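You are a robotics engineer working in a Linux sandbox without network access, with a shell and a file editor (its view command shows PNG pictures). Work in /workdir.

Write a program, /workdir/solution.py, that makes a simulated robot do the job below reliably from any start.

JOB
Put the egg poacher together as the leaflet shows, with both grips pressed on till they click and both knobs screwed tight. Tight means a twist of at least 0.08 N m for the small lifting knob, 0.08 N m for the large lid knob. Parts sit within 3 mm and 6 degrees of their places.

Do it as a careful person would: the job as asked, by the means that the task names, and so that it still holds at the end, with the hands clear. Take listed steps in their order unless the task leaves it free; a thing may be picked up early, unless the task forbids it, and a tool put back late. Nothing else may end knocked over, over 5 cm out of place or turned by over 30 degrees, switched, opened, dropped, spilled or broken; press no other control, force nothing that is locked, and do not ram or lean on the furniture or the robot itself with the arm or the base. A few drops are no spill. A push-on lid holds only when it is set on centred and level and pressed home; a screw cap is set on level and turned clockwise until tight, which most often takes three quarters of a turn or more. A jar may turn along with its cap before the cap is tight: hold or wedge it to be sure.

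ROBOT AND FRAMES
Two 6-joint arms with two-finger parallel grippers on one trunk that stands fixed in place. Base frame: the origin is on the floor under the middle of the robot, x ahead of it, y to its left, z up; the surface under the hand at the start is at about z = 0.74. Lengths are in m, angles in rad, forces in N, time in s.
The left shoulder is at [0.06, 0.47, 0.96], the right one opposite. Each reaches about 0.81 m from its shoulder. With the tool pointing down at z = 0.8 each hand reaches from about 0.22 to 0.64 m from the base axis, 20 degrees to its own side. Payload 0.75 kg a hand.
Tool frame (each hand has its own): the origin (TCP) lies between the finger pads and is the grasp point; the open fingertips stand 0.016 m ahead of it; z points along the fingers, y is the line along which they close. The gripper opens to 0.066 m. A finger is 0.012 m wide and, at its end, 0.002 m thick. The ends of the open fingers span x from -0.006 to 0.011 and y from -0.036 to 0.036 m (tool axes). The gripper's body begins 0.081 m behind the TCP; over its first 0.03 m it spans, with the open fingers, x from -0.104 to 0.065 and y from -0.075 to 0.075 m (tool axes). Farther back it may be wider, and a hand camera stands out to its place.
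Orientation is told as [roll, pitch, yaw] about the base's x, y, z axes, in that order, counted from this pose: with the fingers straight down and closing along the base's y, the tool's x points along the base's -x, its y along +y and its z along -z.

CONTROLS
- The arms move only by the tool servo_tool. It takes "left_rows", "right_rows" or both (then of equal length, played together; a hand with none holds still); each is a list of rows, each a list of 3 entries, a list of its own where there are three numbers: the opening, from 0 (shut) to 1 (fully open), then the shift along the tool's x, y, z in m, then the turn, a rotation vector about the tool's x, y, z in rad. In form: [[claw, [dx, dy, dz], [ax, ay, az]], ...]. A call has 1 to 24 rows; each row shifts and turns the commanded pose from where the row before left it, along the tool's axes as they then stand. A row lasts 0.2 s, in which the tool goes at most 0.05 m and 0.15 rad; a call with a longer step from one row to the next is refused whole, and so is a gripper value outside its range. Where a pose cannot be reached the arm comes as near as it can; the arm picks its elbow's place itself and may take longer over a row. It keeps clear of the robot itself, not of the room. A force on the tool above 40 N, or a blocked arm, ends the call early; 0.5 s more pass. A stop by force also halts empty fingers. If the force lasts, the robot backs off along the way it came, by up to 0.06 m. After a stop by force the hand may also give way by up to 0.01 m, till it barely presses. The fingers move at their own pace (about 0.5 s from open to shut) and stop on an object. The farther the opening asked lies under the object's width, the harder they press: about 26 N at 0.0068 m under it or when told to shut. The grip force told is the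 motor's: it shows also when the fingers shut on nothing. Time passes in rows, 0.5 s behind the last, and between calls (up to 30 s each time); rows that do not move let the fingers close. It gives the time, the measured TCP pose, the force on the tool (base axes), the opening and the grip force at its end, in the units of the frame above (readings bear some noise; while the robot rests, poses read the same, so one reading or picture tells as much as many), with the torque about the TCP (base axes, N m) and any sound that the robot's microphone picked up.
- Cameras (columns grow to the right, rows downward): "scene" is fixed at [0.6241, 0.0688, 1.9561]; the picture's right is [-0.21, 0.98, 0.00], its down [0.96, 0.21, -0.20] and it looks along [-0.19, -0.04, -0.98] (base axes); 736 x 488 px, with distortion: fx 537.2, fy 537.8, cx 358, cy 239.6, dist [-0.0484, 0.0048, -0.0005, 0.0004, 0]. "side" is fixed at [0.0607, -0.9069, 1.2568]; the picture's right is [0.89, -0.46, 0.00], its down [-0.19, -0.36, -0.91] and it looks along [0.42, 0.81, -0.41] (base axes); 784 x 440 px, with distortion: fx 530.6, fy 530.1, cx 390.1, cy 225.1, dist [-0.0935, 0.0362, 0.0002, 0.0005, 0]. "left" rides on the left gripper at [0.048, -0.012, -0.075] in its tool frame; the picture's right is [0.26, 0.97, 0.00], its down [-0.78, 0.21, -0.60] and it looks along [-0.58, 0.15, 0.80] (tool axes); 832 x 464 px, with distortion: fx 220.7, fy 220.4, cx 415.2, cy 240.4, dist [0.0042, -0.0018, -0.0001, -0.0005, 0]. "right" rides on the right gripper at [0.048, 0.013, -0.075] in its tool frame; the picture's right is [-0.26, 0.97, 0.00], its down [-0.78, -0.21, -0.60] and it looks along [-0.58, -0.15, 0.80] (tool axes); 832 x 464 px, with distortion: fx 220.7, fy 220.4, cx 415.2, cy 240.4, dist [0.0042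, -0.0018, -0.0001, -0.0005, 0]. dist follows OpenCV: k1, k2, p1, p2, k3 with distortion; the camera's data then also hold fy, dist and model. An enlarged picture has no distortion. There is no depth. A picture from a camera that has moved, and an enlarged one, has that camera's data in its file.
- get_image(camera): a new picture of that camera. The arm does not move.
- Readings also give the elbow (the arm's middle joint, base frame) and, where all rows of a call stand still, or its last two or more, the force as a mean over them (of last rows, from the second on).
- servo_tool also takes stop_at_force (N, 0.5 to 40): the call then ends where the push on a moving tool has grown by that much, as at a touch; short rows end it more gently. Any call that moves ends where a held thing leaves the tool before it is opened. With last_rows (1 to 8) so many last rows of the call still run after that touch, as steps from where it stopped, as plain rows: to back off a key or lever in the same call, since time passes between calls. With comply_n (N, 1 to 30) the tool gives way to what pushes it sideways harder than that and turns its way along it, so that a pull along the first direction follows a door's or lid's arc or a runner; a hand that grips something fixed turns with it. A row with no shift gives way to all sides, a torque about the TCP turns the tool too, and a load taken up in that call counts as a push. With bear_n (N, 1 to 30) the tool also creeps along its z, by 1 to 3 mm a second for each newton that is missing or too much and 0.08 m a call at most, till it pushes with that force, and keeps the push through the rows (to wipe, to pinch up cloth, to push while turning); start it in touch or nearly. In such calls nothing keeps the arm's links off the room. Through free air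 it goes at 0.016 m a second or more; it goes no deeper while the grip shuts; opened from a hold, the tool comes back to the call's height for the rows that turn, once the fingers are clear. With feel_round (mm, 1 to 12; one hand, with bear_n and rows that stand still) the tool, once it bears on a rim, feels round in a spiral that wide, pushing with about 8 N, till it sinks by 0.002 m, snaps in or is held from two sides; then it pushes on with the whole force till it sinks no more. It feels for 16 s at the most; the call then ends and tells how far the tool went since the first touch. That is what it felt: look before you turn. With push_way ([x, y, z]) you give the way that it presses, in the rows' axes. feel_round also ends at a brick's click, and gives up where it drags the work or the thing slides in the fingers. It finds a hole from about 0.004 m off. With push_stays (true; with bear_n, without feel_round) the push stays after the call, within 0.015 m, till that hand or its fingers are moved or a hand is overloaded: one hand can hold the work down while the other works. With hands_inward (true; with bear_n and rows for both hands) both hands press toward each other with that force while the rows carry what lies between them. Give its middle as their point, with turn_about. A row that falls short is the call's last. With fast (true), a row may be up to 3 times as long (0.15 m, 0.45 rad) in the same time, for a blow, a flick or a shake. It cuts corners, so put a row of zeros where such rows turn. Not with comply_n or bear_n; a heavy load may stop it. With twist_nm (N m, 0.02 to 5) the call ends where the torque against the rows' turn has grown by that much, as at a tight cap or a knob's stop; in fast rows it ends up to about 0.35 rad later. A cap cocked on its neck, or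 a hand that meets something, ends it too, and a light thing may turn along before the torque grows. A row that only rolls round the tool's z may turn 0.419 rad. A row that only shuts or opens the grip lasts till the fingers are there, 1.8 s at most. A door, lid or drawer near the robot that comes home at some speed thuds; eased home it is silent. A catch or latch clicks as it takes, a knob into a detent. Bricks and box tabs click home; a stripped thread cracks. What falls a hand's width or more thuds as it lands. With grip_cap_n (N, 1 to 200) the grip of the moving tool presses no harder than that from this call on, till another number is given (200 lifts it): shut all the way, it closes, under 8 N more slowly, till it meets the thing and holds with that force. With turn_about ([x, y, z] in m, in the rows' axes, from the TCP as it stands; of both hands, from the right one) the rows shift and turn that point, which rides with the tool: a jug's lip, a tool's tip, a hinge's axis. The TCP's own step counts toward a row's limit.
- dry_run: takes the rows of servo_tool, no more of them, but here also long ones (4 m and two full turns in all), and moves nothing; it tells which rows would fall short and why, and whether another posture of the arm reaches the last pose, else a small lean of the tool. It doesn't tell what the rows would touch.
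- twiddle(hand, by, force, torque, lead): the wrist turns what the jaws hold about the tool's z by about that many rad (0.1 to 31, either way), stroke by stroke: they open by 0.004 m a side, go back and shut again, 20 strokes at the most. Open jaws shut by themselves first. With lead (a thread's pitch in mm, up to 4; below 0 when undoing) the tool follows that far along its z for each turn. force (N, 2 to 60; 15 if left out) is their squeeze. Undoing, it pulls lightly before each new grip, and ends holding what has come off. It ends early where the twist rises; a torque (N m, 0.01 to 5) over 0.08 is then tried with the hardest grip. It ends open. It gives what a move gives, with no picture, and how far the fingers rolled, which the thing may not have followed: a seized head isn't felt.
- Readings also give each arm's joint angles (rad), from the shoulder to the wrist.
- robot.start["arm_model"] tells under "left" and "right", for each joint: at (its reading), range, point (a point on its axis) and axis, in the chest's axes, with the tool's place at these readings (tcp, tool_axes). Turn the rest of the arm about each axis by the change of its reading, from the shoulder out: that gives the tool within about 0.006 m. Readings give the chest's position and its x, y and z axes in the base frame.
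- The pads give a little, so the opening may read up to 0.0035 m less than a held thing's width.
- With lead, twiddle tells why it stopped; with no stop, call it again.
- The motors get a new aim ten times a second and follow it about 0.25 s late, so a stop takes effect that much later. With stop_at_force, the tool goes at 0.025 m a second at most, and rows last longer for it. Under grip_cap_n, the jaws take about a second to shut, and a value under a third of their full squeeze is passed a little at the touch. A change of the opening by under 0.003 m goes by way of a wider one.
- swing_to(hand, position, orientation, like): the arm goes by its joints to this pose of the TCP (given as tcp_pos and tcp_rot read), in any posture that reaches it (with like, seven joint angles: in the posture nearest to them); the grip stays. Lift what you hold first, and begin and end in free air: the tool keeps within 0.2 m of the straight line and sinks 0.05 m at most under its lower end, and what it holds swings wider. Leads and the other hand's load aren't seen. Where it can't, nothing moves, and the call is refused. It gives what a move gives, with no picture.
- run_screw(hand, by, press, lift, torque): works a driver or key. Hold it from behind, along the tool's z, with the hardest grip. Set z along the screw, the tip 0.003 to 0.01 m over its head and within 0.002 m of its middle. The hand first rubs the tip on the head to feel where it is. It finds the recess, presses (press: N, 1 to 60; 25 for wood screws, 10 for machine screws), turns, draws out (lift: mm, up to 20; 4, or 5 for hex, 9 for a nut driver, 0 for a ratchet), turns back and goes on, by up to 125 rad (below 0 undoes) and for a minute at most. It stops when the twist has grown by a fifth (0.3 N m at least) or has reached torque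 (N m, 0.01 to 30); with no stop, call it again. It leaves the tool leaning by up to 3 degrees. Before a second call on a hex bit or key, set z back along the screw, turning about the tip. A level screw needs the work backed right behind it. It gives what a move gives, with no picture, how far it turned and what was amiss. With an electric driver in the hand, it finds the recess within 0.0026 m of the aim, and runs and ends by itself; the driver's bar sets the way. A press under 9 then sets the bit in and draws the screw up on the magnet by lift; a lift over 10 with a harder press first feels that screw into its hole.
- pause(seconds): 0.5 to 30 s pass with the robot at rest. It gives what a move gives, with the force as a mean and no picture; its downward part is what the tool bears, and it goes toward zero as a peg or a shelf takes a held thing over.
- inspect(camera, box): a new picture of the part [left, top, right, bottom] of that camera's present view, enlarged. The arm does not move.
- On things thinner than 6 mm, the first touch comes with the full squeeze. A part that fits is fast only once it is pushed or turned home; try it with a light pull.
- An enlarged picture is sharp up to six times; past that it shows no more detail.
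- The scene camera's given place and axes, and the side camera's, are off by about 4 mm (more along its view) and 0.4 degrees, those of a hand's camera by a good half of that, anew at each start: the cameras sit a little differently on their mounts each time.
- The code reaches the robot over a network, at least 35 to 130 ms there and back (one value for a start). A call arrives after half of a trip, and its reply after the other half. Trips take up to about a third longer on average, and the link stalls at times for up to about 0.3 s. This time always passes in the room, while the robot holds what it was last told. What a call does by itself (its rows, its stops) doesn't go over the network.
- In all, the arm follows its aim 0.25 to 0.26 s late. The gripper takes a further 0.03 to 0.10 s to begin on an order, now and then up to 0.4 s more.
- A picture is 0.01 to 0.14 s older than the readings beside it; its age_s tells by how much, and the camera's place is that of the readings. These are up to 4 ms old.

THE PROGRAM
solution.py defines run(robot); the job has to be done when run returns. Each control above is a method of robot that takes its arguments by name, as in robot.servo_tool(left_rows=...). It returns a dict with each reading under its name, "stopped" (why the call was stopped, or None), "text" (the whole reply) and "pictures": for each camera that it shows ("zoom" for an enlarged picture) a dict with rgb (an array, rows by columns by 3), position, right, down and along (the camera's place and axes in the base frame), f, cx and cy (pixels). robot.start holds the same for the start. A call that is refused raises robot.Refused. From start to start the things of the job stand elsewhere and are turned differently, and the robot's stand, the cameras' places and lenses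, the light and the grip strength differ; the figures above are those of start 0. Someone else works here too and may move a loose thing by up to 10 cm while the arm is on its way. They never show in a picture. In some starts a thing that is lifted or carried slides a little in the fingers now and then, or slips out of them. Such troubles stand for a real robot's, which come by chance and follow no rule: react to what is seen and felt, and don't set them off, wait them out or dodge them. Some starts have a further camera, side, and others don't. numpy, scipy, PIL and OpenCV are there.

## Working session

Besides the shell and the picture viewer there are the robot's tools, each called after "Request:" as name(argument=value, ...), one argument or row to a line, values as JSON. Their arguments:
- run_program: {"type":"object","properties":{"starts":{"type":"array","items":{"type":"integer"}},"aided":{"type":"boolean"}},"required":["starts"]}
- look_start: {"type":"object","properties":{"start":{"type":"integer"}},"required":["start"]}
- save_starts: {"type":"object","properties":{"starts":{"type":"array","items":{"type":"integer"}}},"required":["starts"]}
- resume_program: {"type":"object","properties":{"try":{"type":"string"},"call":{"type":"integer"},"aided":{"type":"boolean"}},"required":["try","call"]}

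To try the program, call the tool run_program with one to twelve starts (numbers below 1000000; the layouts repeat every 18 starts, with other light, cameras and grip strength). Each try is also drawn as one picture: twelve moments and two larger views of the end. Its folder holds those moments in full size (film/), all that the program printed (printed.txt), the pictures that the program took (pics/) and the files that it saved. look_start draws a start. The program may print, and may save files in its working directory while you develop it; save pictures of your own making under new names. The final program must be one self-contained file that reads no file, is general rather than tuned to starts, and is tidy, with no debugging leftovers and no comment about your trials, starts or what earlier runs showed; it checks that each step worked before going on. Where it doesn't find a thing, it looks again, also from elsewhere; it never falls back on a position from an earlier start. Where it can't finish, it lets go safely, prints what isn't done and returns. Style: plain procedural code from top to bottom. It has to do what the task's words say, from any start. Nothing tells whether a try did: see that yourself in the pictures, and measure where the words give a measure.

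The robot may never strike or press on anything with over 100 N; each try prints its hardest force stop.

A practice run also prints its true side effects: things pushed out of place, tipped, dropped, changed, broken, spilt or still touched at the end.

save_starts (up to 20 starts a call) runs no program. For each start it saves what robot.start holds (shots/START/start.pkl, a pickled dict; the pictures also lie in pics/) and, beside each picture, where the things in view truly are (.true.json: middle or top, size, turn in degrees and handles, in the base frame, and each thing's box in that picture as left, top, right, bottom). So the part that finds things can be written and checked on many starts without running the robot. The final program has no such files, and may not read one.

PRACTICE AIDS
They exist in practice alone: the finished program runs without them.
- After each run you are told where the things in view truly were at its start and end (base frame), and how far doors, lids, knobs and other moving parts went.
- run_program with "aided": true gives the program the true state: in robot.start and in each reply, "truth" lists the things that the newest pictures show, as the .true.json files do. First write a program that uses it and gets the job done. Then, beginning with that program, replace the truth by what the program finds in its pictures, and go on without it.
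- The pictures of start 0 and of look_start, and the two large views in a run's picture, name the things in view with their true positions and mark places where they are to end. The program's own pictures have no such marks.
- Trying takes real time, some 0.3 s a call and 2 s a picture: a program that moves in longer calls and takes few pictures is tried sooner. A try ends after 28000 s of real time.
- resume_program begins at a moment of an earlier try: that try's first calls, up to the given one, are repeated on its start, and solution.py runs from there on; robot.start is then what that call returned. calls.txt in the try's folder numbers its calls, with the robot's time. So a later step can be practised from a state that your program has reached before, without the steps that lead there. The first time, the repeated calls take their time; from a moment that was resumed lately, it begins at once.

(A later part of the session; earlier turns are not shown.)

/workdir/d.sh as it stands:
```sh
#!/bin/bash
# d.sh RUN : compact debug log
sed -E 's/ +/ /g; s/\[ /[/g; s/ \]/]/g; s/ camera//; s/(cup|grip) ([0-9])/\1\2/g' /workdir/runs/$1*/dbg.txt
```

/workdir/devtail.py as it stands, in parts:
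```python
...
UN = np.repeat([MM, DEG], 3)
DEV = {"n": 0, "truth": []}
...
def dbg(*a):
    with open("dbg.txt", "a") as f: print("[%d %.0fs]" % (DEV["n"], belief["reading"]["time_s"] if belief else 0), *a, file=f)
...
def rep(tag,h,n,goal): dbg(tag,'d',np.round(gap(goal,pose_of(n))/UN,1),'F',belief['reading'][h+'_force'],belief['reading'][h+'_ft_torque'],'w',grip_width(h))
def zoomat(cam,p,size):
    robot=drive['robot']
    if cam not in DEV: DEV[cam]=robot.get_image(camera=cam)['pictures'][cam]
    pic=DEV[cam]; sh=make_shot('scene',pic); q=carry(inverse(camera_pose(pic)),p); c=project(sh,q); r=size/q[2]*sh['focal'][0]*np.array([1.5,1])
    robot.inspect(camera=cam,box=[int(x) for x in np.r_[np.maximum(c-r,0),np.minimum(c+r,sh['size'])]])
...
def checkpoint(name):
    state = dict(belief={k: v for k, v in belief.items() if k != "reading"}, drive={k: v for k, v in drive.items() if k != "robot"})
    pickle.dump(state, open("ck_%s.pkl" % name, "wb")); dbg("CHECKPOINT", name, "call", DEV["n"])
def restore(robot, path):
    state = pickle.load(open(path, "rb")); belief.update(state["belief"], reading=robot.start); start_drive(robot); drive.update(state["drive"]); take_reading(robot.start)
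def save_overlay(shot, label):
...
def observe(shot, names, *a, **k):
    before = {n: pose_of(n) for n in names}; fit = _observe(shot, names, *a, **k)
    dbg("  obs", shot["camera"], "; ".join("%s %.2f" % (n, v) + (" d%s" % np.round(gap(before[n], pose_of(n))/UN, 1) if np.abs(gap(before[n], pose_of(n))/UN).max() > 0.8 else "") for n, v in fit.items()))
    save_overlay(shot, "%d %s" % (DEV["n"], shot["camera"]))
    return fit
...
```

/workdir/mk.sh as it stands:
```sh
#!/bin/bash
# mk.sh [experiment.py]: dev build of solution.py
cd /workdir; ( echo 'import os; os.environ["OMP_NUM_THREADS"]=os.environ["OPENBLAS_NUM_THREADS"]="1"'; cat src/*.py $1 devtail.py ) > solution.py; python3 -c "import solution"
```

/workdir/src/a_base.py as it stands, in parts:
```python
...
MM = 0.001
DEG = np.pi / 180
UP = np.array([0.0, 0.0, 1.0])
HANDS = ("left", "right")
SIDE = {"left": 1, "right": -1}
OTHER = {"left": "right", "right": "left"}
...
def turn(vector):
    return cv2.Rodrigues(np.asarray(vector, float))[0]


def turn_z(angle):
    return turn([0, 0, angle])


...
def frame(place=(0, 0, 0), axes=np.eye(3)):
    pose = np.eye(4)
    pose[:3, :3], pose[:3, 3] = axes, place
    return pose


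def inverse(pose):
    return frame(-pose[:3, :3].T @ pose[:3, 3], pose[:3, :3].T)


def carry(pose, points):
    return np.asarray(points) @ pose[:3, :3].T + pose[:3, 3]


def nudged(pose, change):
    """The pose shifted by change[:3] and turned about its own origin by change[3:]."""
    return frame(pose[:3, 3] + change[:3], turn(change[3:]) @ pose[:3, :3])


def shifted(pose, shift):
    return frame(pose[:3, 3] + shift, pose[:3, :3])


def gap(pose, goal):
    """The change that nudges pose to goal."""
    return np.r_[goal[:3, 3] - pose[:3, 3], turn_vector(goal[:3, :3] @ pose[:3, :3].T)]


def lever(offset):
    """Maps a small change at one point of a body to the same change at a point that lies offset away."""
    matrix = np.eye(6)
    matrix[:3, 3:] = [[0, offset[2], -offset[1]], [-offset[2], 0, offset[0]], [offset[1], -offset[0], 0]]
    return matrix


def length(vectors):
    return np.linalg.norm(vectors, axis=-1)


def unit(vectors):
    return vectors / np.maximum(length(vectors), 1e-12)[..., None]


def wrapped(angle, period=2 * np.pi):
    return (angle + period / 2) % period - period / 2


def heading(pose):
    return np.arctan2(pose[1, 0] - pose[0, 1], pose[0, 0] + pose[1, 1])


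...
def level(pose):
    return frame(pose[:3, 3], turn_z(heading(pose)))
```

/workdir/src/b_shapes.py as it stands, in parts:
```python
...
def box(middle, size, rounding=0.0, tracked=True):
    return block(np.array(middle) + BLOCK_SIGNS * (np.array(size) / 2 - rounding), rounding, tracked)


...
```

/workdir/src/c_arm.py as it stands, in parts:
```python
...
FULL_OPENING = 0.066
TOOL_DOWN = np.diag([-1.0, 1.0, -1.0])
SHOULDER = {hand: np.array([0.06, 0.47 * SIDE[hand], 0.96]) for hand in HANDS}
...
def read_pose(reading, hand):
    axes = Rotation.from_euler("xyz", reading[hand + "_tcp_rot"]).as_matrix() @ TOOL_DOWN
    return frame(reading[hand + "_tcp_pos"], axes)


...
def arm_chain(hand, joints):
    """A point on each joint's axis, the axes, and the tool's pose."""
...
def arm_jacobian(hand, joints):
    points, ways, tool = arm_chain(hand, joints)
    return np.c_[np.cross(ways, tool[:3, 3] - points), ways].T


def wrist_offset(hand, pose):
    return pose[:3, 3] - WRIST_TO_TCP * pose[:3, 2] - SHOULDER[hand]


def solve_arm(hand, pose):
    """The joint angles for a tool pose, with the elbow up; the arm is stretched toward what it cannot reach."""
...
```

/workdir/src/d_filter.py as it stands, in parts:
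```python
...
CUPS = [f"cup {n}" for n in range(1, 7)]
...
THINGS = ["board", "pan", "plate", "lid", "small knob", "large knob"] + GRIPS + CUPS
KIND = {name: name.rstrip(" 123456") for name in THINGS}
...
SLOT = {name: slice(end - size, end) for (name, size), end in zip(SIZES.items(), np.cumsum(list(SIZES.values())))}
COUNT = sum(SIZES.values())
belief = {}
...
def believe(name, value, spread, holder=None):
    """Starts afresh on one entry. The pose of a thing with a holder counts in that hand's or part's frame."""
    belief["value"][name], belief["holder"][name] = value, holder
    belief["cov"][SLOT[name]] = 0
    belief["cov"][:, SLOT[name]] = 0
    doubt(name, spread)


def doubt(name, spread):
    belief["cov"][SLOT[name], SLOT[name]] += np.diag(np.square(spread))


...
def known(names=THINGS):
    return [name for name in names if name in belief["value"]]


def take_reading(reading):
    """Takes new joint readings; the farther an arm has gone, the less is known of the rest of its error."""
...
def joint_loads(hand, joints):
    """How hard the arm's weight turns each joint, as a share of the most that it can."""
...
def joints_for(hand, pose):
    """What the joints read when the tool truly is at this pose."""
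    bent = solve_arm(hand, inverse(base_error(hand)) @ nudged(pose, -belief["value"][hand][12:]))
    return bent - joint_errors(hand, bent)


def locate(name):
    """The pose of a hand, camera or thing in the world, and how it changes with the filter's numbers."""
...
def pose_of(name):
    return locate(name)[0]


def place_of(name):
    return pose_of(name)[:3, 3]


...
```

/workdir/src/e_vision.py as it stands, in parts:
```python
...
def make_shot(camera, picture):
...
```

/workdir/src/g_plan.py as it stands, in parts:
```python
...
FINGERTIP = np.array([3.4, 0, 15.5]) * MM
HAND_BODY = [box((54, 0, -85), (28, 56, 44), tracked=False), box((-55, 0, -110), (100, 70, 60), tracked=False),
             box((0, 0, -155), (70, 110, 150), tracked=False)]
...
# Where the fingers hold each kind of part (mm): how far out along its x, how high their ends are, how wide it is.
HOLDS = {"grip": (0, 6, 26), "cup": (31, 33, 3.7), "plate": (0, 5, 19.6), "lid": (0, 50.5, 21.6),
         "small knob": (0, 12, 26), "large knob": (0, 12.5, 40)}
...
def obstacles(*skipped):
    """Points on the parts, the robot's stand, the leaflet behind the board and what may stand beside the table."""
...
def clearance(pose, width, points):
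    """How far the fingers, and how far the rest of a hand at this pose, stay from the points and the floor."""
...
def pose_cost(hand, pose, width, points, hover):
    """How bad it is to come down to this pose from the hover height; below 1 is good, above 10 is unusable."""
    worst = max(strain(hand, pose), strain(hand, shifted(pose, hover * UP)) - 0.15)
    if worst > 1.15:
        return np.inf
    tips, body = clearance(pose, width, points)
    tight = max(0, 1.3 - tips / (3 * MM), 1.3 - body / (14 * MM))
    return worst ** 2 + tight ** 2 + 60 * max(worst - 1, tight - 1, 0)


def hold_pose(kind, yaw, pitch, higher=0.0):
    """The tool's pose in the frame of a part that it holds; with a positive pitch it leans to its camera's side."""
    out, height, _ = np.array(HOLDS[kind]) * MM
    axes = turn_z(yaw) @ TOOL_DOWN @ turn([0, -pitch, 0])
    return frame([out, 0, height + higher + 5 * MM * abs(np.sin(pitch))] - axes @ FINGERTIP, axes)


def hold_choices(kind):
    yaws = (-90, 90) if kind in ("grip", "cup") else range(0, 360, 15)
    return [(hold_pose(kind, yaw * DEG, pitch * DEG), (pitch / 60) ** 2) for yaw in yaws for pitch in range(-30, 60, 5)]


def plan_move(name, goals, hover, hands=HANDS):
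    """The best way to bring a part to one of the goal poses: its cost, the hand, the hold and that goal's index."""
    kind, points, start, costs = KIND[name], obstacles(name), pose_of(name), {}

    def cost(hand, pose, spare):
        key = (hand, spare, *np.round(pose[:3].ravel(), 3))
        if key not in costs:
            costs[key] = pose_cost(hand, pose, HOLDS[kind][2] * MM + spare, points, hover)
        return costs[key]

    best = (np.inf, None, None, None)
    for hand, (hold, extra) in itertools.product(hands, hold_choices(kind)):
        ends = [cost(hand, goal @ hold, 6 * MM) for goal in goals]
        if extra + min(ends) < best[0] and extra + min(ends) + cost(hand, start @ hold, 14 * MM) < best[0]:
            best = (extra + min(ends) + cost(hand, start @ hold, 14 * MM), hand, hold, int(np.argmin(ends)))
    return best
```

View /workdir/v/a.png

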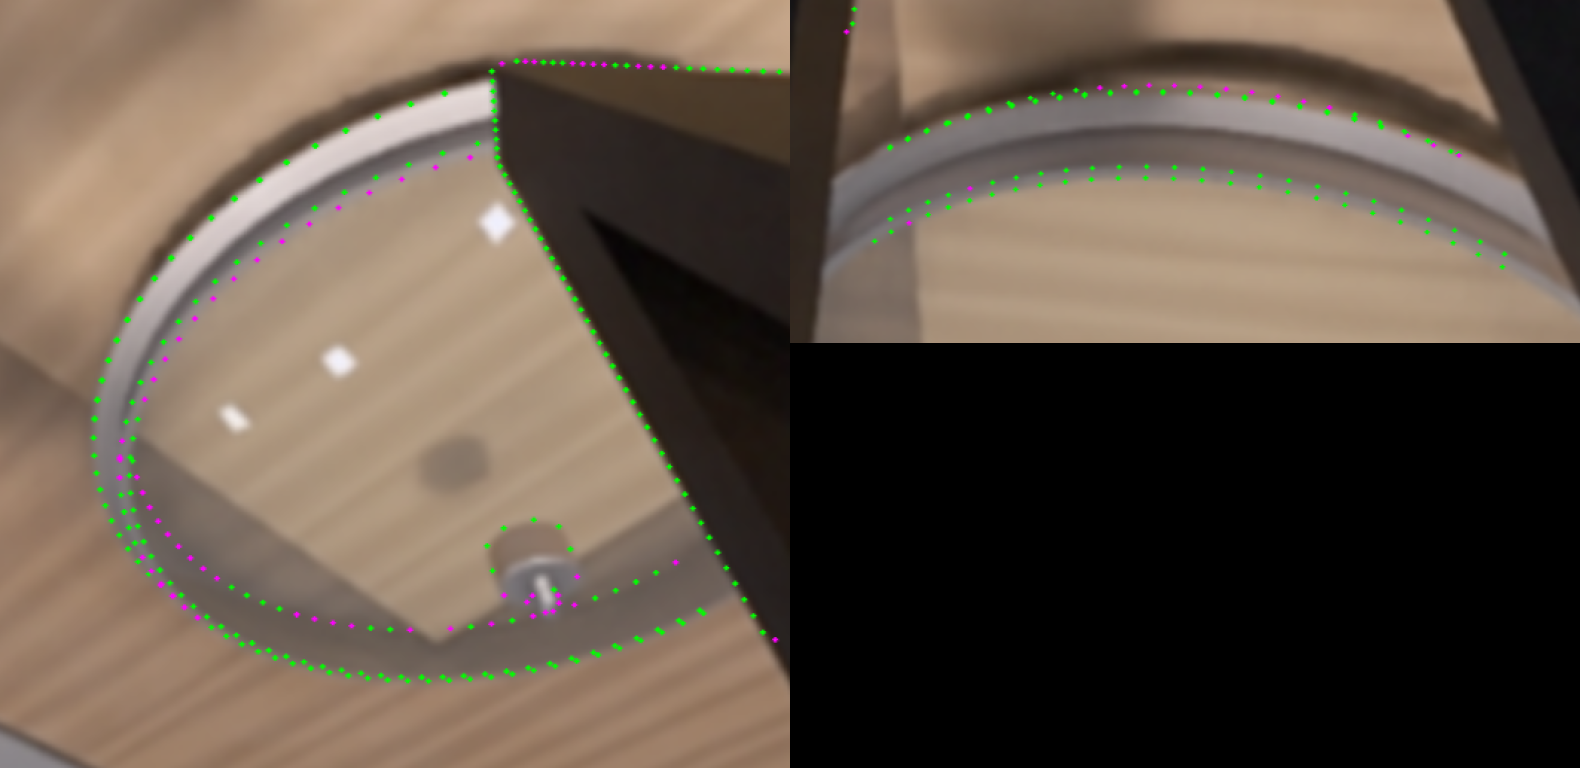

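```bash
cd /workdir && cat > src/f_motion.py <<'E'
# ---------------------------------------------------------------- moving

STIFFNESS = np.array([43.0, 265.0, 227.0, 40.0, 37.0, 10.4])
FULL_REACH = 0.59
ROW_SHIFT, ROW_TURN = 0.049, 0.148

drive = {}


def start_drive(robot):
    """Keeps for each hand its aim and opening, which way its joints last turned and how they hang off their aim."""
    drive["robot"] = robot
    for hand in HANDS:
        drive[hand] = {"aim": read_pose(robot.start, hand), "opening": FULL_OPENING, "way": np.zeros(6),
                       "hang": np.zeros(6), "touching": False}


def tool_pose(place, yaw=0.0, lean=(0.0, 0.0)):
    return frame(place, turn([*lean, 0]) @ turn_z(yaw) @ TOOL_DOWN)


def tool_numbers(hand, pose):
    """Place, yaw and lean of a tool pose; the yaw is counted so that the wrist never passes its stop."""
    axis = np.cross(UP, -pose[:3, 2])
    lean = unit(axis) * np.arctan2(length(axis), -pose[2, 2])
    joints = solve_arm(hand, pose)
    near = joints[0] - joints[5] - joints[3] * np.cos(joints[4])
    return np.r_[pose[:3, 3], near + wrapped(heading(turn(-lean) @ pose[:3, :3] @ TOOL_DOWN) - near), lean[:2]]


def straight_path(hand, start, end, step):
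    a, b = tool_numbers(hand, start), tool_numbers(hand, end)
    count = int(max(length((b - a)[:3]) / step, length((b - a)[3:]) / 0.13)) + 1
    return [tool_pose(c[:3], c[3], c[4:]) for c in np.linspace(a, b, count + 1)[1:]]


def within_reach(hand, pose):
    wrist = wrist_offset(hand, pose)
    excess = length(wrist[:2]) - np.sqrt(FULL_REACH ** 2 - wrist[2] ** 2)
    return shifted(pose, -max(excess, 0) * unit(wrist * [1, 1, 0]))


def play(hand, aims, opening=None, **options):
    """Sets the opening, if one is given, and then sends the hand's aim through these poses."""
    state, still = drive[hand], [[0.0] * 3, [0.0] * 3]
    rows = [] if opening is None else [still]
    state["opening"] = state["opening"] if opening is None else min(opening, FULL_OPENING)
    for aim in aims:
        change = gap(state["aim"], aim)
        count = int(max(length(change[:3]) / ROW_SHIFT, length(change[3:]) / ROW_TURN)) + 1
        for _ in range(count):
            rows.append((change.reshape(2, 3) / count @ state["aim"][:3, :3]).tolist())
            state["aim"] = nudged(state["aim"], change / count)
    rows = [[float(state["opening"] / FULL_OPENING), *row] for row in rows + [still]]
    for first in range(0, len(rows), 24):
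        reply = drive["robot"].servo_tool(**options, **{hand + "_rows": rows[first:first + 24]})
        take_reading(reply)
        if reply["stopped"]:
            state.update(aim=read_pose(reply, hand), way=np.zeros(6), touching=True)
            break
    return reply


def joint_lags(hand, joints):
    """How far each joint trails its aim under the arm's weight, and how much farther by friction while it turns."""
    load = abs(joint_loads(hand, joints)[1])
    return np.array([0, -1.7, 0.9, 0, -0.5, 0]) * load * DEG, np.array([0.2, 0.1 + 0.72 * load, 0.28, 0.06, 0.04, 0.1]) * DEG


def follow(hand, track, push=None, **options):
    """Leads the joints along a track, aiming past it by what weight, friction and a downward push (N) take up."""
    state, joints, aims = drive[hand], belief["joints"][hand], []
    if not state["touching"]:
        sag, friction = joint_lags(hand, joints)
        state["hang"] = wrapped(solve_arm(hand, state["aim"]) - joints) - sag - friction * state["way"]
    for before, after in zip([joints] + track, track):
        state["way"] = np.clip(state["way"] + (after - before) / (0.04 * DEG), -1, 1)
        sag, friction = joint_lags(hand, after)
        give = arm_jacobian(hand, after)[2] * (push or 0) / STIFFNESS
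        aims.append(arm_chain(hand, after + state["hang"] + sag + friction * state["way"] - give)[2])
    state["touching"] = push is not None
    return play(hand, aims, **options)


def joint_change(hand, goal, point):
    """How to turn the joints to reach the goal, best at this point of the world.

    The three big joints stick, so the wrist does the work wherever they would have to turn back only a little.
    """
    joints = belief["joints"][hand]
    change = joints_for(hand, goal) - joints
    stuck = (change * drive[hand]["way"] <= 0) & (np.abs(change) < [0.2 * DEG, 0.12 * DEG, 0.8 * DEG, 0, 0, 0])
    slope = np.diag([1, 1, 0.7, 0.04, 0.04, 0.04]) @ lever(point - goal[:3, 3]) @ arm_jacobian(hand, joints + change)
    change[~stuck] += np.linalg.lstsq(np.r_[slope[:, ~stuck], 0.02 * np.eye(6)[:, ~stuck]],
                                      np.r_[slope[:, stuck] @ change[stuck], np.zeros(6)], rcond=None)[0]
    return change * ~stuck


def go(hand, goal, step=0.03, point=None, **options):
    joints = belief["joints"][hand]
    end = joints + joint_change(hand, goal, goal[:3, 3] if point is None else point)
    path = straight_path(hand, arm_chain(hand, joints)[2], arm_chain(hand, end)[2], step)
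    return follow(hand, [solve_arm(hand, pose) for pose in path], **options)


def settle(hand, goal, tolerance, point=None):
    """Goes to the goal and corrects until the point, which rides with the hand, is within the tolerance."""
    point = goal[:3, 3] if point is None else point
    for _ in range(6):
        miss, change = carry(pose_of(hand) @ inverse(goal), point) - point, gap(pose_of(hand), goal)
        if length(miss * [1, 1, 0.7]) < tolerance and length(change[3:]) < 1.5 * DEG or push_felt(hand) > 12:
            break
        go(hand, goal if length(miss) > 4 * MM else nudged(pose_of(hand), 0.7 * change), 0.012, point)


def travel(hand, goal, height, **options):
    """Rises till the tool is at this height, crosses over and comes down to the goal."""
    tops = [within_reach(hand, shifted(pose, max(height - pose[2, 3], 0) * UP)) for pose in (pose_of(hand), goal)]
    return follow(hand, [joints_for(hand, pose) for start, end in zip([pose_of(hand)] + tops, tops + [goal])
                         if length(gap(start, end)) > 0.1 * MM for pose in straight_path(hand, start, end, 0.035)],
                  **options)


def grip_width(hand):
    return belief["reading"][hand + "_grip_width"]


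def push_felt(hand):
    return belief["reading"][hand + "_force"][2]


def look(camera, box=None):
    if box is None:
        return make_shot(camera, drive["robot"].get_image(camera=camera)["pictures"][camera])
    return make_shot(camera, drive["robot"].inspect(camera=camera, box=[int(b) for b in box])["pictures"]["zoom"])


E
python3 - <<'E'
s=open('src/g_plan.py').read()
s=s.replace("box((54, 0, -85), (28, 56, 44), tracked=False), box((-55, 0, -110), (100, 70, 60), tracked=False)","box((52, 0, -80), (20, 44, 22), tracked=False), box((-55, 0, -112), (100, 48, 56), tracked=False)")
s=s.replace('"cup": (31, 33, 3.7)','"cup": (31, 34, 3.7)')
a=s.index('def hold_choices')
s=s[:a]+'''def hold_choices(kind):
    yaws = (-90, 90) if kind in ("grip", "cup") else range(0, 360, 15)
    return [(hold_pose(kind, yaw * DEG, pitch * DEG), (pitch / 60) ** 2) for yaw in yaws for pitch in range(-30, 60, 5)]


def hold_costs(name, poses, hover):
    """The cost of each hold of the part (last axis) by each hand, with the part at each of these poses."""
    points, width, costs = obstacles(name), HOLDS[KIND[name]][2] * MM + 8 * MM, {}

    def cost(hand, pose):
        key = (hand, *np.round(pose[:3].ravel(), 3))
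        if key not in costs:
            costs[key] = pose_cost(hand, pose, width, points, hover)
        return costs[key]

    choices = hold_choices(KIND[name])
    return np.array([[[cost(hand, pose @ hold) + extra / 2 for hold, extra in choices] for hand in HANDS]
                     for pose in poses])


def plan_move(name, ends):
    """The best way to bring a part to one of several poses, given their hold costs.

    Returns its cost, the hand, the hold and that pose's index.
    """
    costs = ends + hold_costs(name, [pose_of(name)], 0.04)
    index, hand, hold = np.unravel_index(np.argmin(costs), costs.shape)
    return costs.min(), HANDS[hand], hold_choices(KIND[name])[hold][0], index


def plan_strokes(name):
    """The longest stroke that turns a mounted knob: the hand, its pitch, and its yaw at the start and at the end."""
    points, width, centre, plans = obstacles(name), HOLDS[name][2] * MM + 14 * MM, frame(place_of(name)), []
    for hand, pitch in itertools.product(HANDS, np.radians(range(15, 60, 5))):
        toward = place_of(name) - SHOULDER[hand]
        yaws = np.arctan2(toward[1], toward[0]) + np.radians(range(75, -76, -5))
        free = [pose_cost(hand, centre @ hold_pose(name, yaw, pitch), width, points, 0) < 1.1 for yaw in yaws]
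        for good, group in itertools.groupby(zip(free, yaws), lambda pair: pair[0]):
            span = [yaw for _, yaw in group]
            plans += [(span[0] - span[-1] - 0.9 * pitch, hand, pitch, span[0], span[-1])] * int(good and len(span) > 6)
    if not plans:
        raise RuntimeError(f"no hand can turn the {name}")
    return max(plans)[1:]


'''
s=s.replace('''    worst = max(strain''','''    if length(wrist_offset(hand, pose)) > FULL_REACH:
        return np.inf
    worst = max(strain''')
s=s.replace("def hold_pose(kind, yaw, pitch, higher=0.0):","def hold_pose(kind, yaw, pitch):").replace("height + higher + 5","height + 5")
open('src/g_plan.py','w').write(s)
E
cat > src/h_hands.py <<'E'
# ---------------------------------------------------------------- taking parts and putting them down

TRAVEL_Z = 0.91
LOOSE = np.array([2 * MM, 2 * MM, 0.2 * MM, 0.1 * DEG, 0.1 * DEG, 2 * DEG])
IN_HAND = np.repeat([1.2 * MM, 2.5 * DEG], 3)


def park(hand):
    goal = tool_pose([0.2, 0.3 * SIDE[hand], 1.02], -0.9 * SIDE[hand])
    if length(place_of(hand) - goal[:3, 3]) > 0.03:
        travel(hand, goal, 0.95)


def glance(hand):
    """Takes a picture with a hand's camera and fits all that is near."""
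    near = [name for name in known(THINGS[1:]) if length(place_of(name) - place_of(hand)) < 0.3]
    return observe(look(hand), near + [hand])


def hand_over(name, holder, spread):
    """From now on the part rides with this hand or part, or with none."""
    pose, slope = locate(name)
    if holder:
        base, base_slope = locate(holder)
        slope = np.kron(np.eye(2), base[:3, :3].T) @ (slope - lever(pose[:3, 3] - base[:3, 3]) @ base_slope)
        pose = inverse(base) @ pose
    mapping = np.eye(COUNT)
    mapping[SLOT[name]] = slope
    belief["cov"] = mapping @ belief["cov"] @ mapping.T
    belief["value"][name], belief["holder"][name] = pose, holder
    doubt(name, spread)


def width_of(name):
    return HOLDS[KIND[name]][2] * MM


def opening_at(name, pose):
    """An opening that frees the part and keeps the fingers off its neighbours."""
    points = obstacles(name)
    roomy = [spare for spare in (16 * MM, 11 * MM) if clearance(pose, width_of(name) + spare, points)[0] > 1.9 * MM]
    return width_of(name) + max(roomy, default=7 * MM)


def holds(hand, name):
    return -3 * MM < grip_width(hand) - width_of(name) < 3 * MM


def take(hand, name, hold):
    """Picks the part up and lifts it a little. Returns whether it is in the hand."""
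    park(OTHER[hand])
    travel(hand, within_reach(hand, shifted(pose_of(name) @ hold, 0.06 * UP)), TRAVEL_Z,
           opening=opening_at(name, pose_of(name) @ hold))
    doubt(name, LOOSE)
    glance(hand)
    go(hand, pose_of(name) @ shifted(hold, 0.024 * UP), 0.015)
    glance(hand)
    settle(hand, pose_of(name) @ shifted(hold, 0.02 * UP), 3.5 * MM)
    settle(hand, pose_of(name) @ hold, 1.3 * MM)
    hand_over(name, hand, IN_HAND)
    play(hand, [], opening=0)
    go(hand, shifted(pose_of(hand), 0.02 * UP), 0.01)
    glance(hand)
    return holds(hand, name)


def tool_for(name, goal):
    """Where the tool has to be for the part that it holds to be at the goal."""
    return goal @ inverse(belief["value"][name])


def let_go(hand, name, base):
    """Opens the fingers, draws them up and looks at the part."""
    opening = opening_at(name, pose_of(hand))
    hand_over(name, base, IN_HAND)
    play(hand, [], opening=opening)
    go(hand, within_reach(hand, shifted(pose_of(hand), 0.045 * UP)), 0.012)
    return glance(hand)


E
cat > src/j_job.py <<'E'
# ---------------------------------------------------------------- the job

# For each kind of part: what it sits on, how far out and how high (mm), in which directions and turned by how much
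# (degrees), and how high above its seat it begins to enter (mm).
SEATS = {"grip": ("pan", 149.7, 50.5, (0, 180), (0, 180), 13),
         "plate": ("pan", 0, 47.5, range(0, 360, 60), (0,), 17),
         "small knob": ("plate", 0, 15.2, range(0, 360, 15), (0,), 10),
         "cup": ("plate", 76, -24.4, range(30, 360, 60), (0,), 27),
         "lid": ("pan", 0, 56, range(0, 360, 15), (0,), 16),
         "large knob": ("lid", 0, 60.8, range(0, 360, 15), (0,), 10)}
THREAD_LENGTH = 6 * MM
THREAD_PITCH = 1 * MM
TIGHT_TWIST = 0.16


def free_seats(name):
    """The part's base, and the poses in its frame where the part may sit."""
    base, out, height, ways, spins, _ = SEATS[KIND[name]]
    seats = [frame(axes=turn_z(way * DEG)) @ frame([out * MM, 0, height * MM], turn_z(spin * DEG))
             for way in ways for spin in spins]
    taken = [place_of(other) for other in known() if other != name and KIND[other] == KIND[name]]
    return base, [seat for seat in seats
                  if all(length(carry(pose_of(base), seat[:3, 3]) - place) > 0.02 for place in taken)]


def seat_miss(name):
    """How the part is shifted and turned from its nearest seat."""
    base, seats = free_seats(name)
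    miss = min((gap(pose_of(base) @ seat, pose_of(name)) for seat in seats),
               key=lambda miss: length(miss[:3]) + 0.01 * length(miss[3:]))
    return miss * [1, 1, 1, 1, 1, len(seats) < 24]


def jostled(base):
    """Allows for the base, and what it stands on, having been pushed a little."""
    while base:
        doubt(base, LOOSE)
        base = belief["holder"][base]


def seat_costs(name, seats):
    base, *_, entry = SEATS[KIND[name]]
    return hold_costs(name, [level(pose_of(base)) @ seat for seat in seats], entry * MM + 0.015)


def set_on(name, heights, pushes):
    """Takes the part to a seat, lowers it through these heights (mm) and pushes it on ever harder until it snaps in."""
    base, seats = free_seats(name)
    cost, hand, hold, index = plan_move(name, seat_costs(name, seats))
    dbg("PLAN", name, hand, "cost %.1f pitch %.0f" % (cost, np.arctan2(-hold[2, 0], -hold[2, 2]) / DEG))

    def above(height):
        return shifted(level(pose_of(base)) @ seats[index], height * MM * UP)

    if not take(hand, name, hold):
        raise RuntimeError("lost " + name)
    dbg("inhand", gap(inverse(hold), belief["value"][name]) / UN, grip_width(hand))
    entry = SEATS[KIND[name]][-1]
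    travel(hand, within_reach(hand, tool_for(name, above(entry + 22))), 0.86 + hold[2, 3])
    doubt(name, IN_HAND)
    glance(hand)
    go(hand, tool_for(name, above(entry + 7)), 0.012)
    glance(hand)
    for height in heights[:-1]:
        settle(hand, tool_for(name, above(height)), 1.2 * MM, above(height)[:3, 3])
        rep("z%d" % height, hand, name, above(0))
    snapped = False
    for push in pushes:
        reply = go(hand, tool_for(name, above(heights[-1])), 0.003, above(heights[-1])[:3, 3], push=push)
        rep("push%d" % push, hand, name, above(0))
        snapped = "snap" in reply["text"]
        if snapped:
            break
    jostled(base)
    let_go(hand, name, base)
    dbg("MISS", name, seat_miss(name) / UN)
    return snapped


def fit_grip(name):
    set_on(name, (16, 7, 0), (5, 9, 13, 17, 21))


def fit_plate():
    set_on("plate", (20, 7, 0), (3,))


def stroke(name, plan, angle, shift, push, **options):
    """Grips a mounted knob, turns it clockwise while shifting it a little, and brings the open hand back."""
    hand, pitch, first, _ = plan

    def track(centre, start, end, shift):
        shares = np.linspace(0, 1, int(abs(end - start) / 0.135) + 3)[1:]
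        return [joints_for(hand, frame(centre + share * shift) @ hold_pose(name, start + share * (end - start), pitch))
                for share in shares]

    centre = place_of(name)
    settle(hand, frame(centre) @ hold_pose(name, first, pitch), 2.5 * MM)
    before = pose_of(hand)
    reply = follow(hand, track(centre, first, first - angle, shift), push, opening=0, **options)
    turned = -gap(before, pose_of(hand))[5]
    centre[:2] = (pose_of(hand) @ inverse(hold_pose(name, 0, pitch)))[:2, 3]
    follow(hand, track(centre, first - turned, first, 0 * UP), opening=width_of(name) + 14 * MM)
    dbg("stroke %.0f of %.0f" % (turned / DEG, angle / DEG), reply[hand + "_force"], reply[hand + "_ft_torque"], reply[hand + "_grip_width"])
    return turned, reply


def reach_knob(name):
    """Brings the open hand that turns this knob best around it, and returns the plan for its strokes."""
    plan = hand, pitch, first, _ = plan_strokes(name)
    dbg("STROKES", hand, np.array(plan[1:]) / DEG)
    park(OTHER[hand])
    travel(hand, within_reach(hand, frame(place_of(name) + 0.03 * UP) @ hold_pose(name, first, pitch)), TRAVEL_Z,
           opening=width_of(name) + 14 * MM)
    glance(hand)
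    settle(hand, frame(place_of(name) + 0.018 * UP) @ hold_pose(name, first, pitch), 4 * MM)
    return plan


def leave_knob(hand):
    go(hand, within_reach(hand, shifted(pose_of(hand), 0.04 * UP)), 0.012)
    glance(hand)


def fit_knob(name):
    base = SEATS[name][0]
    set_on(name, (14, 6), (4,))
    believe(name, frame((SEATS[name][2] * MM + THREAD_LENGTH) * UP), [0.1 * MM, 0.1 * MM, MM, 0.1 * DEG, 0.1 * DEG, 0], base)
    plan = hand, _, first, last = reach_knob(name)
    anchor, stops = place_of("pan"), 0
    for _ in range(50):
        home = seat_miss(name)[2] < 0.8 * MM
        shift = np.clip((anchor - place_of(name)) * [1, 1, 0], -2.5 * MM, 2.5 * MM)
        turned, reply = stroke(name, plan, first - last, shift, 2 + 2 * home, **{"twist_nm": TIGHT_TWIST} if home else {})
        stops += bool(reply["stopped"])
        jostled(base)
        doubt(name, [0, 0, 0.4 * MM, 0, 0, 0])
        doubt(base, [0, 0, 0, 0, 0, 15 * DEG * home])
        glance(hand)
        dbg("gap %.2f" % (seat_miss(name)[2] / MM), "base", seat_miss(base) / UN, "pan", (place_of("pan") - anchor) / MM)
        if stops == 2:
            break
    leave_knob(hand)


def turn_plate(angle):
    """Turns the plate clockwise by its knob, and leaves it in the middle of the pan."""
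    goal = heading(belief["value"]["plate"]) - angle
    plan = hand, _, first, last = reach_knob("small knob")
    for _ in range(8):
        offset = (place_of("pan") - place_of("plate")) * [1, 1, 0]
        if angle < 1.5 * DEG and length(offset) < 1.2 * MM:
            break
        turned, _ = stroke("small knob", plan, np.clip(angle - 3 * DEG * (angle > 12 * DEG), 0, first - last), offset, 0)
        belief["value"]["plate"] = nudged(belief["value"]["plate"], np.r_[0, 0, 0, 0, 0, -turned])
        jostled("plate")
        glance(hand)
        angle = angle - turned + wrapped(heading(belief["value"]["plate"]) - goal - angle + turned)
        dbg("plate left %.1f" % (angle / DEG), seat_miss("plate") / UN)
    leave_knob(hand)


def align_plate():
    miss = seat_miss("plate")
    if abs(miss[5]) > 1.5 * DEG or length(miss[:2]) > 1.3 * MM:
        turn_plate((miss[5] + 1.5 * DEG) % (60 * DEG) - 1.5 * DEG)


def fit_cups():
    loose = list(CUPS)
    align_plate()
    while loose:
        seats = free_seats(loose[0])[1]
        ends = seat_costs(loose[0], seats)
        cost, name = min((plan_move(name, ends)[0], name) for name in loose)
        if cost > 2.5:
            angles = np.radians(range(15, 360, 15))
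            ends = np.concatenate([seat_costs(name, [frame(axes=turn_z(-angle)) @ seat for seat in seats]) + angle / 2
                                   for angle in angles])
            turn_plate(angles[plan_move(name, ends)[3] // len(seats)])
        set_on(name, (16, 6, 1), (0,))
        loose.remove(name)
        checkpoint(name.replace(" ", ""))
    align_plate()


def fit_lid():
    set_on("lid", (20, 10, 0), (4,))


E
python3 - <<'E'
s=open('devtail.py').read()
s=s.replace('start_drive(robot); drive.update(state["drive"])','''start_drive(robot); d=state["drive"]; drive.update(d if "left" in d else {h: dict(drive[h], aim=d["aim"][h], opening=d["opening"][h], way=d["way"][h]) for h in HANDS})''')
s=s.replace('''dbg("CHECKPOINT", name, "call", DEV["n"])''','''dbg("CHECKPOINT", name, "call", DEV["n"])''')
s=s.replace('''def restore(robot, path):''','''def restore(robot, path, n=0):
    DEV["n"] = n''')
open('devtail.py','w').write(s)
E
cat > e7.py <<'E'
def run(robot):
    restore(robot,'/workdir/runs/010_start0/ck_s14.pkl',337); leave_knob('left')
    fit_cups(); checkpoint('cups'); zoomat('side',place_of('plate'),0.12)
    fit_lid(); checkpoint('lid'); zoomat('side',place_of('plate'),0.12)
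    fit_knob('large knob'); checkpoint('end')
    for h in HANDS: park(h)
    zoomat('side',place_of('plate'),0.12); zoomat('scene',place_of('plate'),0.15)
E
./mk.sh e7.py
```

```text
(no output)
```

Request:
resume_program(
  try="010_start0",
  call=337,
  aided=true,
)

```text
start 0: the program ran to its end; ended at 1139 s after 328 calls; force stops 0; side effects: none; picture: runs/011_start0/film.png
truly, at the start (base frame, m): poaching pan middle [0.523, 0.033, 0.784], turned -91.0 degrees; cup plate middle [0.55, 0.397, 0.764], turned 91.0 degrees; poaching cup middle [0.343, 0.387, 0.776], turned 170.0 degrees; poaching cup middle [0.353, 0.25, 0.776], turned 89.0 degrees; poaching cup middle [0.351, 0.15, 0.776], turned 89.0 degrees; poaching cup middle [0.348, -0.08, 0.776], turned -91.0 degrees; poaching cup middle [0.347, -0.18, 0.776], turned -91.0 degrees; poaching cup middle [0.309, -0.289, 0.776], turned 94.0 degrees; poacher lid middle [0.576, -0.344, 0.786], turned -1.0 degrees; pan grip middle [0.324, 0.476, 0.763], turned -113.0 degrees; pan grip middle [0.317, -0.375, 0.763], turned -78.0 degrees; small lifting knob middle [0.326, 0.08, 0.765], turned 55.0 degrees; large lid knob middle [0.347, -0.001, 0.766], turned -91.0 degrees; long beech board middle [0.478, 0.033, 0.746], turned -91.0 degrees
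truly, at the end (base frame, m): poaching pan middle [0.507, 0.038, 0.784], turned -93.0 degrees; cup plate middle [0.506, 0.037, 0.811], turned 148.0 degrees; poaching cup middle [0.467, -0.028, 0.799], turned -121.0 degrees; poaching cup middle [0.547, 0.102, 0.799], turned 58.0 degrees; poaching cup middle [0.543, -0.03, 0.799], turned -58.0 degrees; poaching cup middle [0.47, 0.105, 0.799], turned 123.0 degrees; poaching cup middle [0.583, 0.035, 0.799], turned -7.0 degrees; poaching cup middle [0.43, 0.04, 0.799], turned -180.0 degrees; poacher lid middle [0.506, 0.04, 0.844], turned -19.0 degrees; pan grip middle [0.515, 0.188, 0.814], turned 86.0 degrees; pan grip middle [0.5, -0.112, 0.814], turned 86.0 degrees; small lifting knob middle [0.506, 0.037, 0.827], turned 129.0 degrees; large lid knob middle [0.506, 0.04, 0.884], turned -142.0 degrees
```

```bash
cd /workdir && ./d.sh 011 | grep -v -E 'obs' | cut -c1-150
```

```text
[339 598s] STROKES left [40. 21.36 -108.64]
[345 610s] stroke 39 of 39 [3.9, -5.6, -2.5] [0.19, 0.0, 0.12] 0.0246
[346 610s] plate left 5.0 [-0.92 -1.3 -0.43 0.01 0.07 5.04]
[348 613s] stroke 4 of 5 [5.4, -8.1, -1.9] [-0.01, 0.13, 0.16] 0.0244
[349 613s] plate left 1.0 [-1.25 -0.93 -0.44 0. 0.1 1.01]
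[351 617s] stroke 1 of 1 [5.2, -8.3, -1.4] [-0.03, -0.06, 0.18] 0.0241
[352 617s] plate left -0.3 [-0.62 -1.06 -0.43 -0.02 0.1 -0.33]
[354 621s] stroke -0 of 0 [6.2, -8.9, -3.5] [0.03, -0.11, -0.05] 0.024
[355 621s] plate left -0.2 [-1.19 -0.28 -0.43 -0.04 0.13 -0.25]
[357 623s] PLAN cup1 left cost 0.9 pitch 25
[365 634s] inhand [0.18 -0.18 -0.68 0.21 0.44 -0.43] 0.0029
[371 644s] z16 d [-0.5 -0.6 16. 0. 0.2 -0.2] F [-0.5, 0.3, 1.7] [0.05, 0.08, -0.01] w 0.0029
[372 645s] z6 d [0.8 0.8 6. 0.3 -0.2 -0.1] F [0.1, -0.5, 0.8] [0.01, 0.03, -0.02] w 0.0029
[373 646s] push0 d [0.2 0.3 1.6 0.3 -0. -0.1] F [-0.1, 0.1, 0.8] [0.1, 0.06, -0.05] w 0.0029
[376 649s] MISS cup1 [-0.3 -0. 0.36 -0.11 0.27 -0.63]
[376 649s] CHECKPOINT cup1 call 376
[376 649s] PLAN cup4 right cost 2.0 pitch 20
[385 664s] inhand [0.99 0.02 0.17 -0.12 0.26 -0.06] 0.0031
[392 673s] z16 d [-0. 0. 14.9 -0.2 0.3 -0.5] F [-7.2, -6.7, -0.1] [0.02, -0.04, -0.08] w 0.0031
[395 676s] z6 d [0.1 -0.3 5.5 0.1 0.1 0.1] F [1.8, 1.8, 0.5] [-0.01, -0.09, 0.04] w 0.0031
[396 677s] push0 d [-1. -0.8 0.5 0.2 0.4 0.] F [-5.8, -4.6, 1.0] [0.06, -0.08, 0.04] w 0.0031
[399 680s] MISS cup4 [-1.01 -0.4 0.29 0.16 0.17 -0.01]
[399 680s] CHECKPOINT cup4 call 399
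[399 680s] STROKES left [40. 21.18 -108.82]
[406 705s] stroke 26 of 27 [3.2, -5.0, -1.0] [0.08, 0.03, 0.22] 0.0242
[407 705s] plate left 4.3 [-1.65 0.25 -0.41 -0.06 0.04 -26.16]
[409 709s] stroke 3 of 4 [5.1, -8.2, -1.3] [0.12, -0.03, 0.2] 0.0243
[410 709s] plate left 0.9 [-1.16 -0.87 -0.47 -0.05 0.01 -29.53]
[412 712s] stroke 1 of 1 [5.4, -8.6, -1.5] [0.26, 0.0, 0.19] 0.0246
[413 712s] plate left 0.1 [-1.05 -0.93 -0.47 0.02 0.06 29.67]
[415 716s] stroke -0 of 0 [2.3, -4.6, -2.5] [0.0, 0.07, 0.05] 0.0239
[416 716s] plate left 0.5 [-0.89 -0.35 -0.45 -0.04 0.1 -29.9]
[418 718s] PLAN cup3 left cost 1.0 pitch 5
[426 728s] inhand [-0.23 -0.2 0.39 0.42 -0.44 -0.54] 0.0028
[433 737s] z16 d [0.5 -0.2 16.7 -0.4 -0.3 -0.2] F [6.2, -4.3, -2.0] [0.04, 0.05, -0.03] w 0.0028
[436 740s] z6 d [0.1 -0.5 5.3 -0.3 0.2 0.2] F [5.1, -3.2, -2.0] [0.05, 0.03, 0.03] w 0.0028
[437 741s] push0 d [-1.2 0.4 0.5 -0. 0.4 -0.2] F [-2.0, 1.0, 0.9] [0.05, 0.07, 0.04] w 0.0028
[440 744s] MISS cup3 [-0.56 0.09 0.22 0.37 0.16 -1.01]
[440 744s] CHECKPOINT cup3 call 440
[440 744s] STROKES left [40. 21.22 -108.78]
[446 762s] stroke 12 of 12 [4.5, -6.8, -1.0] [0.08, 0.15, 0.22] 0.0243
[447 762s] plate left 3.4 [-1.56 0.5 -0.35 0.07 0.05 18.32]
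[450 766s] stroke 3 of 3 [6.8, -9.8, -3.1] [-0.02, -0.05, 0.17] 0.0242
[451 766s] plate left 0.4 [-1.62 -0.1 -0.38 0.04 0.16 15.31]
[453 770s] stroke -0 of 0 [-2.7, 0.5, 4.4] [0.35, 0.16, 0.17] 0.0246
[454 770s] plate left 0.9 [-0.22 -0.79 -0.42 -0.03 0.19 15.84]
[456 772s] PLAN cup5 right cost 2.4 pitch 35
[465 788s] inhand [0.44 -0.3 -1.11 -0.5 0.16 -1.34] 0.0031
[471 798s] z16 d [0.6 -0.9 15.3 -0. 0.1 0.1] F [0.7, 1.6, 2.1] [-0.06, 0.01, 0.02] w 0.0031
[472 800s] z6 d [-0. 1. 5.6 0.6 0.2 0.3] F [1.6, 1.6, 1.0] [-0.1, 0.01, 0.0] w 0.0031
[473 801s] push0 d [-0.5 -2.1 -0.4 -0.1 0.5 -0.2] F [-4.1, -7.5, 2.1] [0.07, -0.04, 0.04] w 0.0031
[476 804s] MISS cup5 [0.51 -1. 0.14 -0.18 -0.1 -3.]
[476 804s] CHECKPOINT cup5 call 476
[476 804s] STROKES left [40. 21.18 -108.82]
[483 826s] stroke 41 of 42 [3.9, -4.6, -3.0] [0.03, 0.01, 0.17] 0.0242
[484 826s] plate left 10.1 [-0.92 0.64 -0.32 0.12 0.01 -18.79]
[486 830s] stroke 10 of 10 [4.3, -7.1, -1.5] [0.09, 0.11, 0.23] 0.0246
[487 830s] plate left 1.7 [-1.12 -0.66 -0.27 0.12 -0.02 -27.2]
[489 834s] stroke 1 of 2 [6.2, -8.8, -1.9] [0.03, 0.09, 0.21] 0.0241
[490 834s] plate left 0.1 [-1.21 -0.27 -0.34 0.09 -0.03 -28.86]
[492 838s] stroke -0 of 0 [-4.3, 7.0, -2.6] [0.01, 0.05, 0.03] 0.0243
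[493 838s] plate left 0.4 [-0.9 0.08 -0.35 0.03 -0.05 -28.51]
[495 840s] PLAN cup6 right cost 1.6 pitch -15
[504 853s] inhand [-0.04 -0.24 0.14 0.21 0.3 0.4] 0.0031
[515 870s] z16 d [-1.9 -1.5 14.3 -0.3 0.3 0.2] F [-5.9, -4.7, 0.5] [-0.01, -0.03, -0.04] w 0.0031
[520 875s] z6 d [0.1 0.7 6.8 0.2 -0. -0.1] F [5.5, 5.6, -1.6] [-0.01, 0.02, -0.04] w 0.0031
[521 876s] push0 d [-1.5 -1.4 0.1 -0.3 0.4 -0.1] F [-5.4, -5.0, 0.9] [0.11, -0.08, -0.04] w 0.0031
[524 879s] MISS cup6 [-0.58 -0.45 -0.03 0.3 -0.41 0.44]
[524 879s] CHECKPOINT cup6 call 524
[524 879s] STROKES left [40. 21.08 -108.92]
[532 901s] stroke 42 of 42 [3.3, -4.8, 0.4] [0.16, 0.08, 0.18] 0.0241
[533 901s] plate left 3.7 [-0.92 -1.38 -0.37 -0.01 -0.06 -9.97]
[536 906s] stroke 4 of 4 [6.1, -9.8, -1.9] [0.11, 0.11, 0.3] 0.0242
[537 906s] plate left 0.3 [-1.48 -0.01 -0.4 -0.03 0.01 -13.43]
[539 910s] stroke -0 of 0 [-5.9, 6.7, 2.9] [0.12, 0.06, 0.07] 0.0242
[540 910s] plate left 0.8 [-0.36 -0.08 -0.5 -0.06 0.06 -12.92]
[542 913s] PLAN cup2 left cost 1.0 pitch 5
[550 924s] inhand [-0.59 0.06 -1.16 -0.11 -0.08 -0.27] 0.0028
[555 931s] z16 d [-0.4 -0.1 15.9 -0.1 0. 0.2] F [1.3, -0.1, 1.8] [0.03, 0.05, 0.06] w 0.0028
[556 932s] z6 d [-0.3 -0.5 6.2 -0.1 0.2 -0.2] F [0.3, -0.1, 1.5] [0.0, 0.07, 0.02] w 0.0028
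[557 934s] push0 d [0.6 -0.3 1.1 0.1 -0.2 -0.1] F [1.0, -0.6, 0.3] [0.03, 0.07, -0.06] w 0.0028
[560 936s] MISS cup2 [0.39 -0.05 0.22 0.32 0.25 -0.5]
[560 936s] CHECKPOINT cup2 call 560
[560 936s] STROKES left [40. 21.14 -108.86]
[566 950s] stroke 44 of 44 [3.8, -5.0, -2.1] [0.08, 0.17, 0.17] 0.0242
[567 950s] plate left 8.6 [-0.95 0.85 -0.37 0. -0.03 8.63]
[570 956s] stroke 8 of 9 [6.3, -8.8, -2.5] [-0.1, 0.07, 0.23] 0.0246
[571 956s] plate left 0.8 [-1.25 0.47 -0.41 -0. -0.04 0.78]
[573 959s] stroke 0 of 1 [5.3, -10.2, -1.4] [0.34, 0.19, 0.14] 0.0245
[574 959s] plate left 7.1 [0.37 -0.88 -0.43 -0.03 -0.07 7.12]
[576 963s] stroke 6 of 7 [4.5, -7.8, -1.4] [0.08, 0.18, 0.25] 0.0242
[577 963s] plate left 1.0 [-0.77 -0.81 -0.51 -0.03 -0.03 0.97]
[579 966s] CHECKPOINT cups call 579
[581 966s] PLAN lid right cost 0.7 pitch 40
[590 982s] inhand [-0.61 -0.36 -0.34 0.13 -1.4 -0.29] 0.0216
[596 991s] z20 d [-0.4 0.9 20.1 0.1 -0. 0.] F [0.8, 0.8, -2.4] [-0.03, 0.05, 0.0] w 0.0216
[598 993s] z10 d [0.4 -1. 9.5 -0.4 -0.3 -0.] F [1.0, 0.7, -2.6] [-0.1, 0.07, -0.02] w 0.0216
[599 994s] push4 d [-0.6 0.2 0.7 -0. -0.1 0.1] F [2.5, 0.9, 4.8] [-0.21, 0.08, -0.05] w 0.0216
[602 998s] MISS lid [-0.23 0.19 0.77 -0.18 0.07 0.]
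[602 998s] CHECKPOINT lid call 602
[603 998s] PLAN large knob left cost 0.4 pitch 30
[613 1016s] inhand [0. 0.18 1.29 -0.12 0.35 -0.01] 0.0375
[620 1025s] z14 d [-0.5 -0.9 13.6 -0.1 -0.4 -0.3] F [3.5, -3.8, -1.8] [-0.04, -0.04, -0.01] w 0.0375
[621 1026s] push4 d [-1.6 -0.4 10. -0.3 0.1 -0.] F [-1.8, 0.7, 7.4] [0.05, 0.05, 0.05] w 0.0375
[624 1030s] MISS large knob [-0.39 0.62 3.56 0.46 0.59 0.]
[624 1030s] STROKES left [45. 20.99 -109.01]
[630 1048s] stroke 130 of 130 [-6.3, 3.2, 3.4] [-0.22, -0.16, 0.01] 0.0385
[631 1048s] gap 2.94 base [0.05 -1.35 0.76 -0.04 -0.21 -0.] pan [0.45 0.2 -0.06]
[633 1058s] stroke 130 of 130 [-6.8, 2.5, 1.6] [-0.31, -0.41, 0.11] 0.0382
[634 1058s] gap 2.58 base [-1.07 -0.67 0.77 -0.02 -0.24 -0.] pan [0.25 0.06 0.03]
[636 1069s] stroke 130 of 130 [-5.8, 3.8, 2.8] [-0.35, -0.4, 0.08] 0.0376
[637 1069s] gap 2.21 base [-0.28 -1.29 0.73 -0.02 -0.24 -0.] pan [0.35 0.07 0.07]
[639 1079s] stroke 130 of 130 [-5.4, 3.3, 2.8] [-0.26, -0.43, 0.07] 0.038
[640 1079s] gap 1.91 base [-1.34 -0.92 0.75 0. -0.28 -0.] pan [0.47 -0.13 0.07]
[642 1090s] stroke 130 of 130 [-6.4, 3.2, 1.4] [-0.18, -0.33, 0.13] 0.0383
[643 1090s] gap 1.56 base [0.39 -1.43 0.72 0.03 -0.27 -0.] pan [0.88 0.02 0.33]
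[645 1100s] stroke 130 of 130 [-5.5, 2.9, 2.5] [-0.16, -0.36, 0.12] 0.0376
[646 1100s] gap 1.10 base [-1.44 -0.72 0.73 0.02 -0.29 -0.] pan [0.31 0.15 0.22]
[648 1110s] stroke 130 of 130 [-7.3, 3.1, 2.4] [-0.23, -0.37, 0.1] 0.038
[649 1110s] gap 0.88 base [0.18 -1.66 0.69 0.04 -0.3 -0.] pan [0.64 0.1 0.07]
[652 1122s] stroke 131 of 130 [-6.4, 4.3, 1.8] [-0.27, -0.41, 0.13] 0.038
[653 1122s] gap 0.47 base [-0.81 -1.42 0.69 0.03 -0.3 -0.] pan [0.24 -0.38 0.06]
[654 1122s] >> servo_tool stopped in row 10 (left hand): the torque grew by the amount asked; the commanded pose is now the measured one []
[655 1129s] stroke 57 of 130 [-0.4, 1.4, -2.0] [-0.18, -0.04, -0.18] 0.0377
[656 1129s] gap 0.25 base [-1.16 1.85 0.73 0.01 -0.28 -0.] pan [-1.31 -0.13 0.12]
[657 1129s] >> servo_tool stopped in row 4 (left hand): the torque grew by the amount asked; the commanded pose is now the measured one []
[658 1133s] stroke 3 of 130 [-3.2, 5.8, -1.5] [-0.04, 0.09, -0.07] 0.0377
[659 1133s] gap 0.22 base [-0.99 2.28 0.7 0.02 -0.31 0.] pan [-1.45 -0.21 0.04]
[661 1135s] CHECKPOINT end call 661
[665 1139s] END real 713 cpu 83
```

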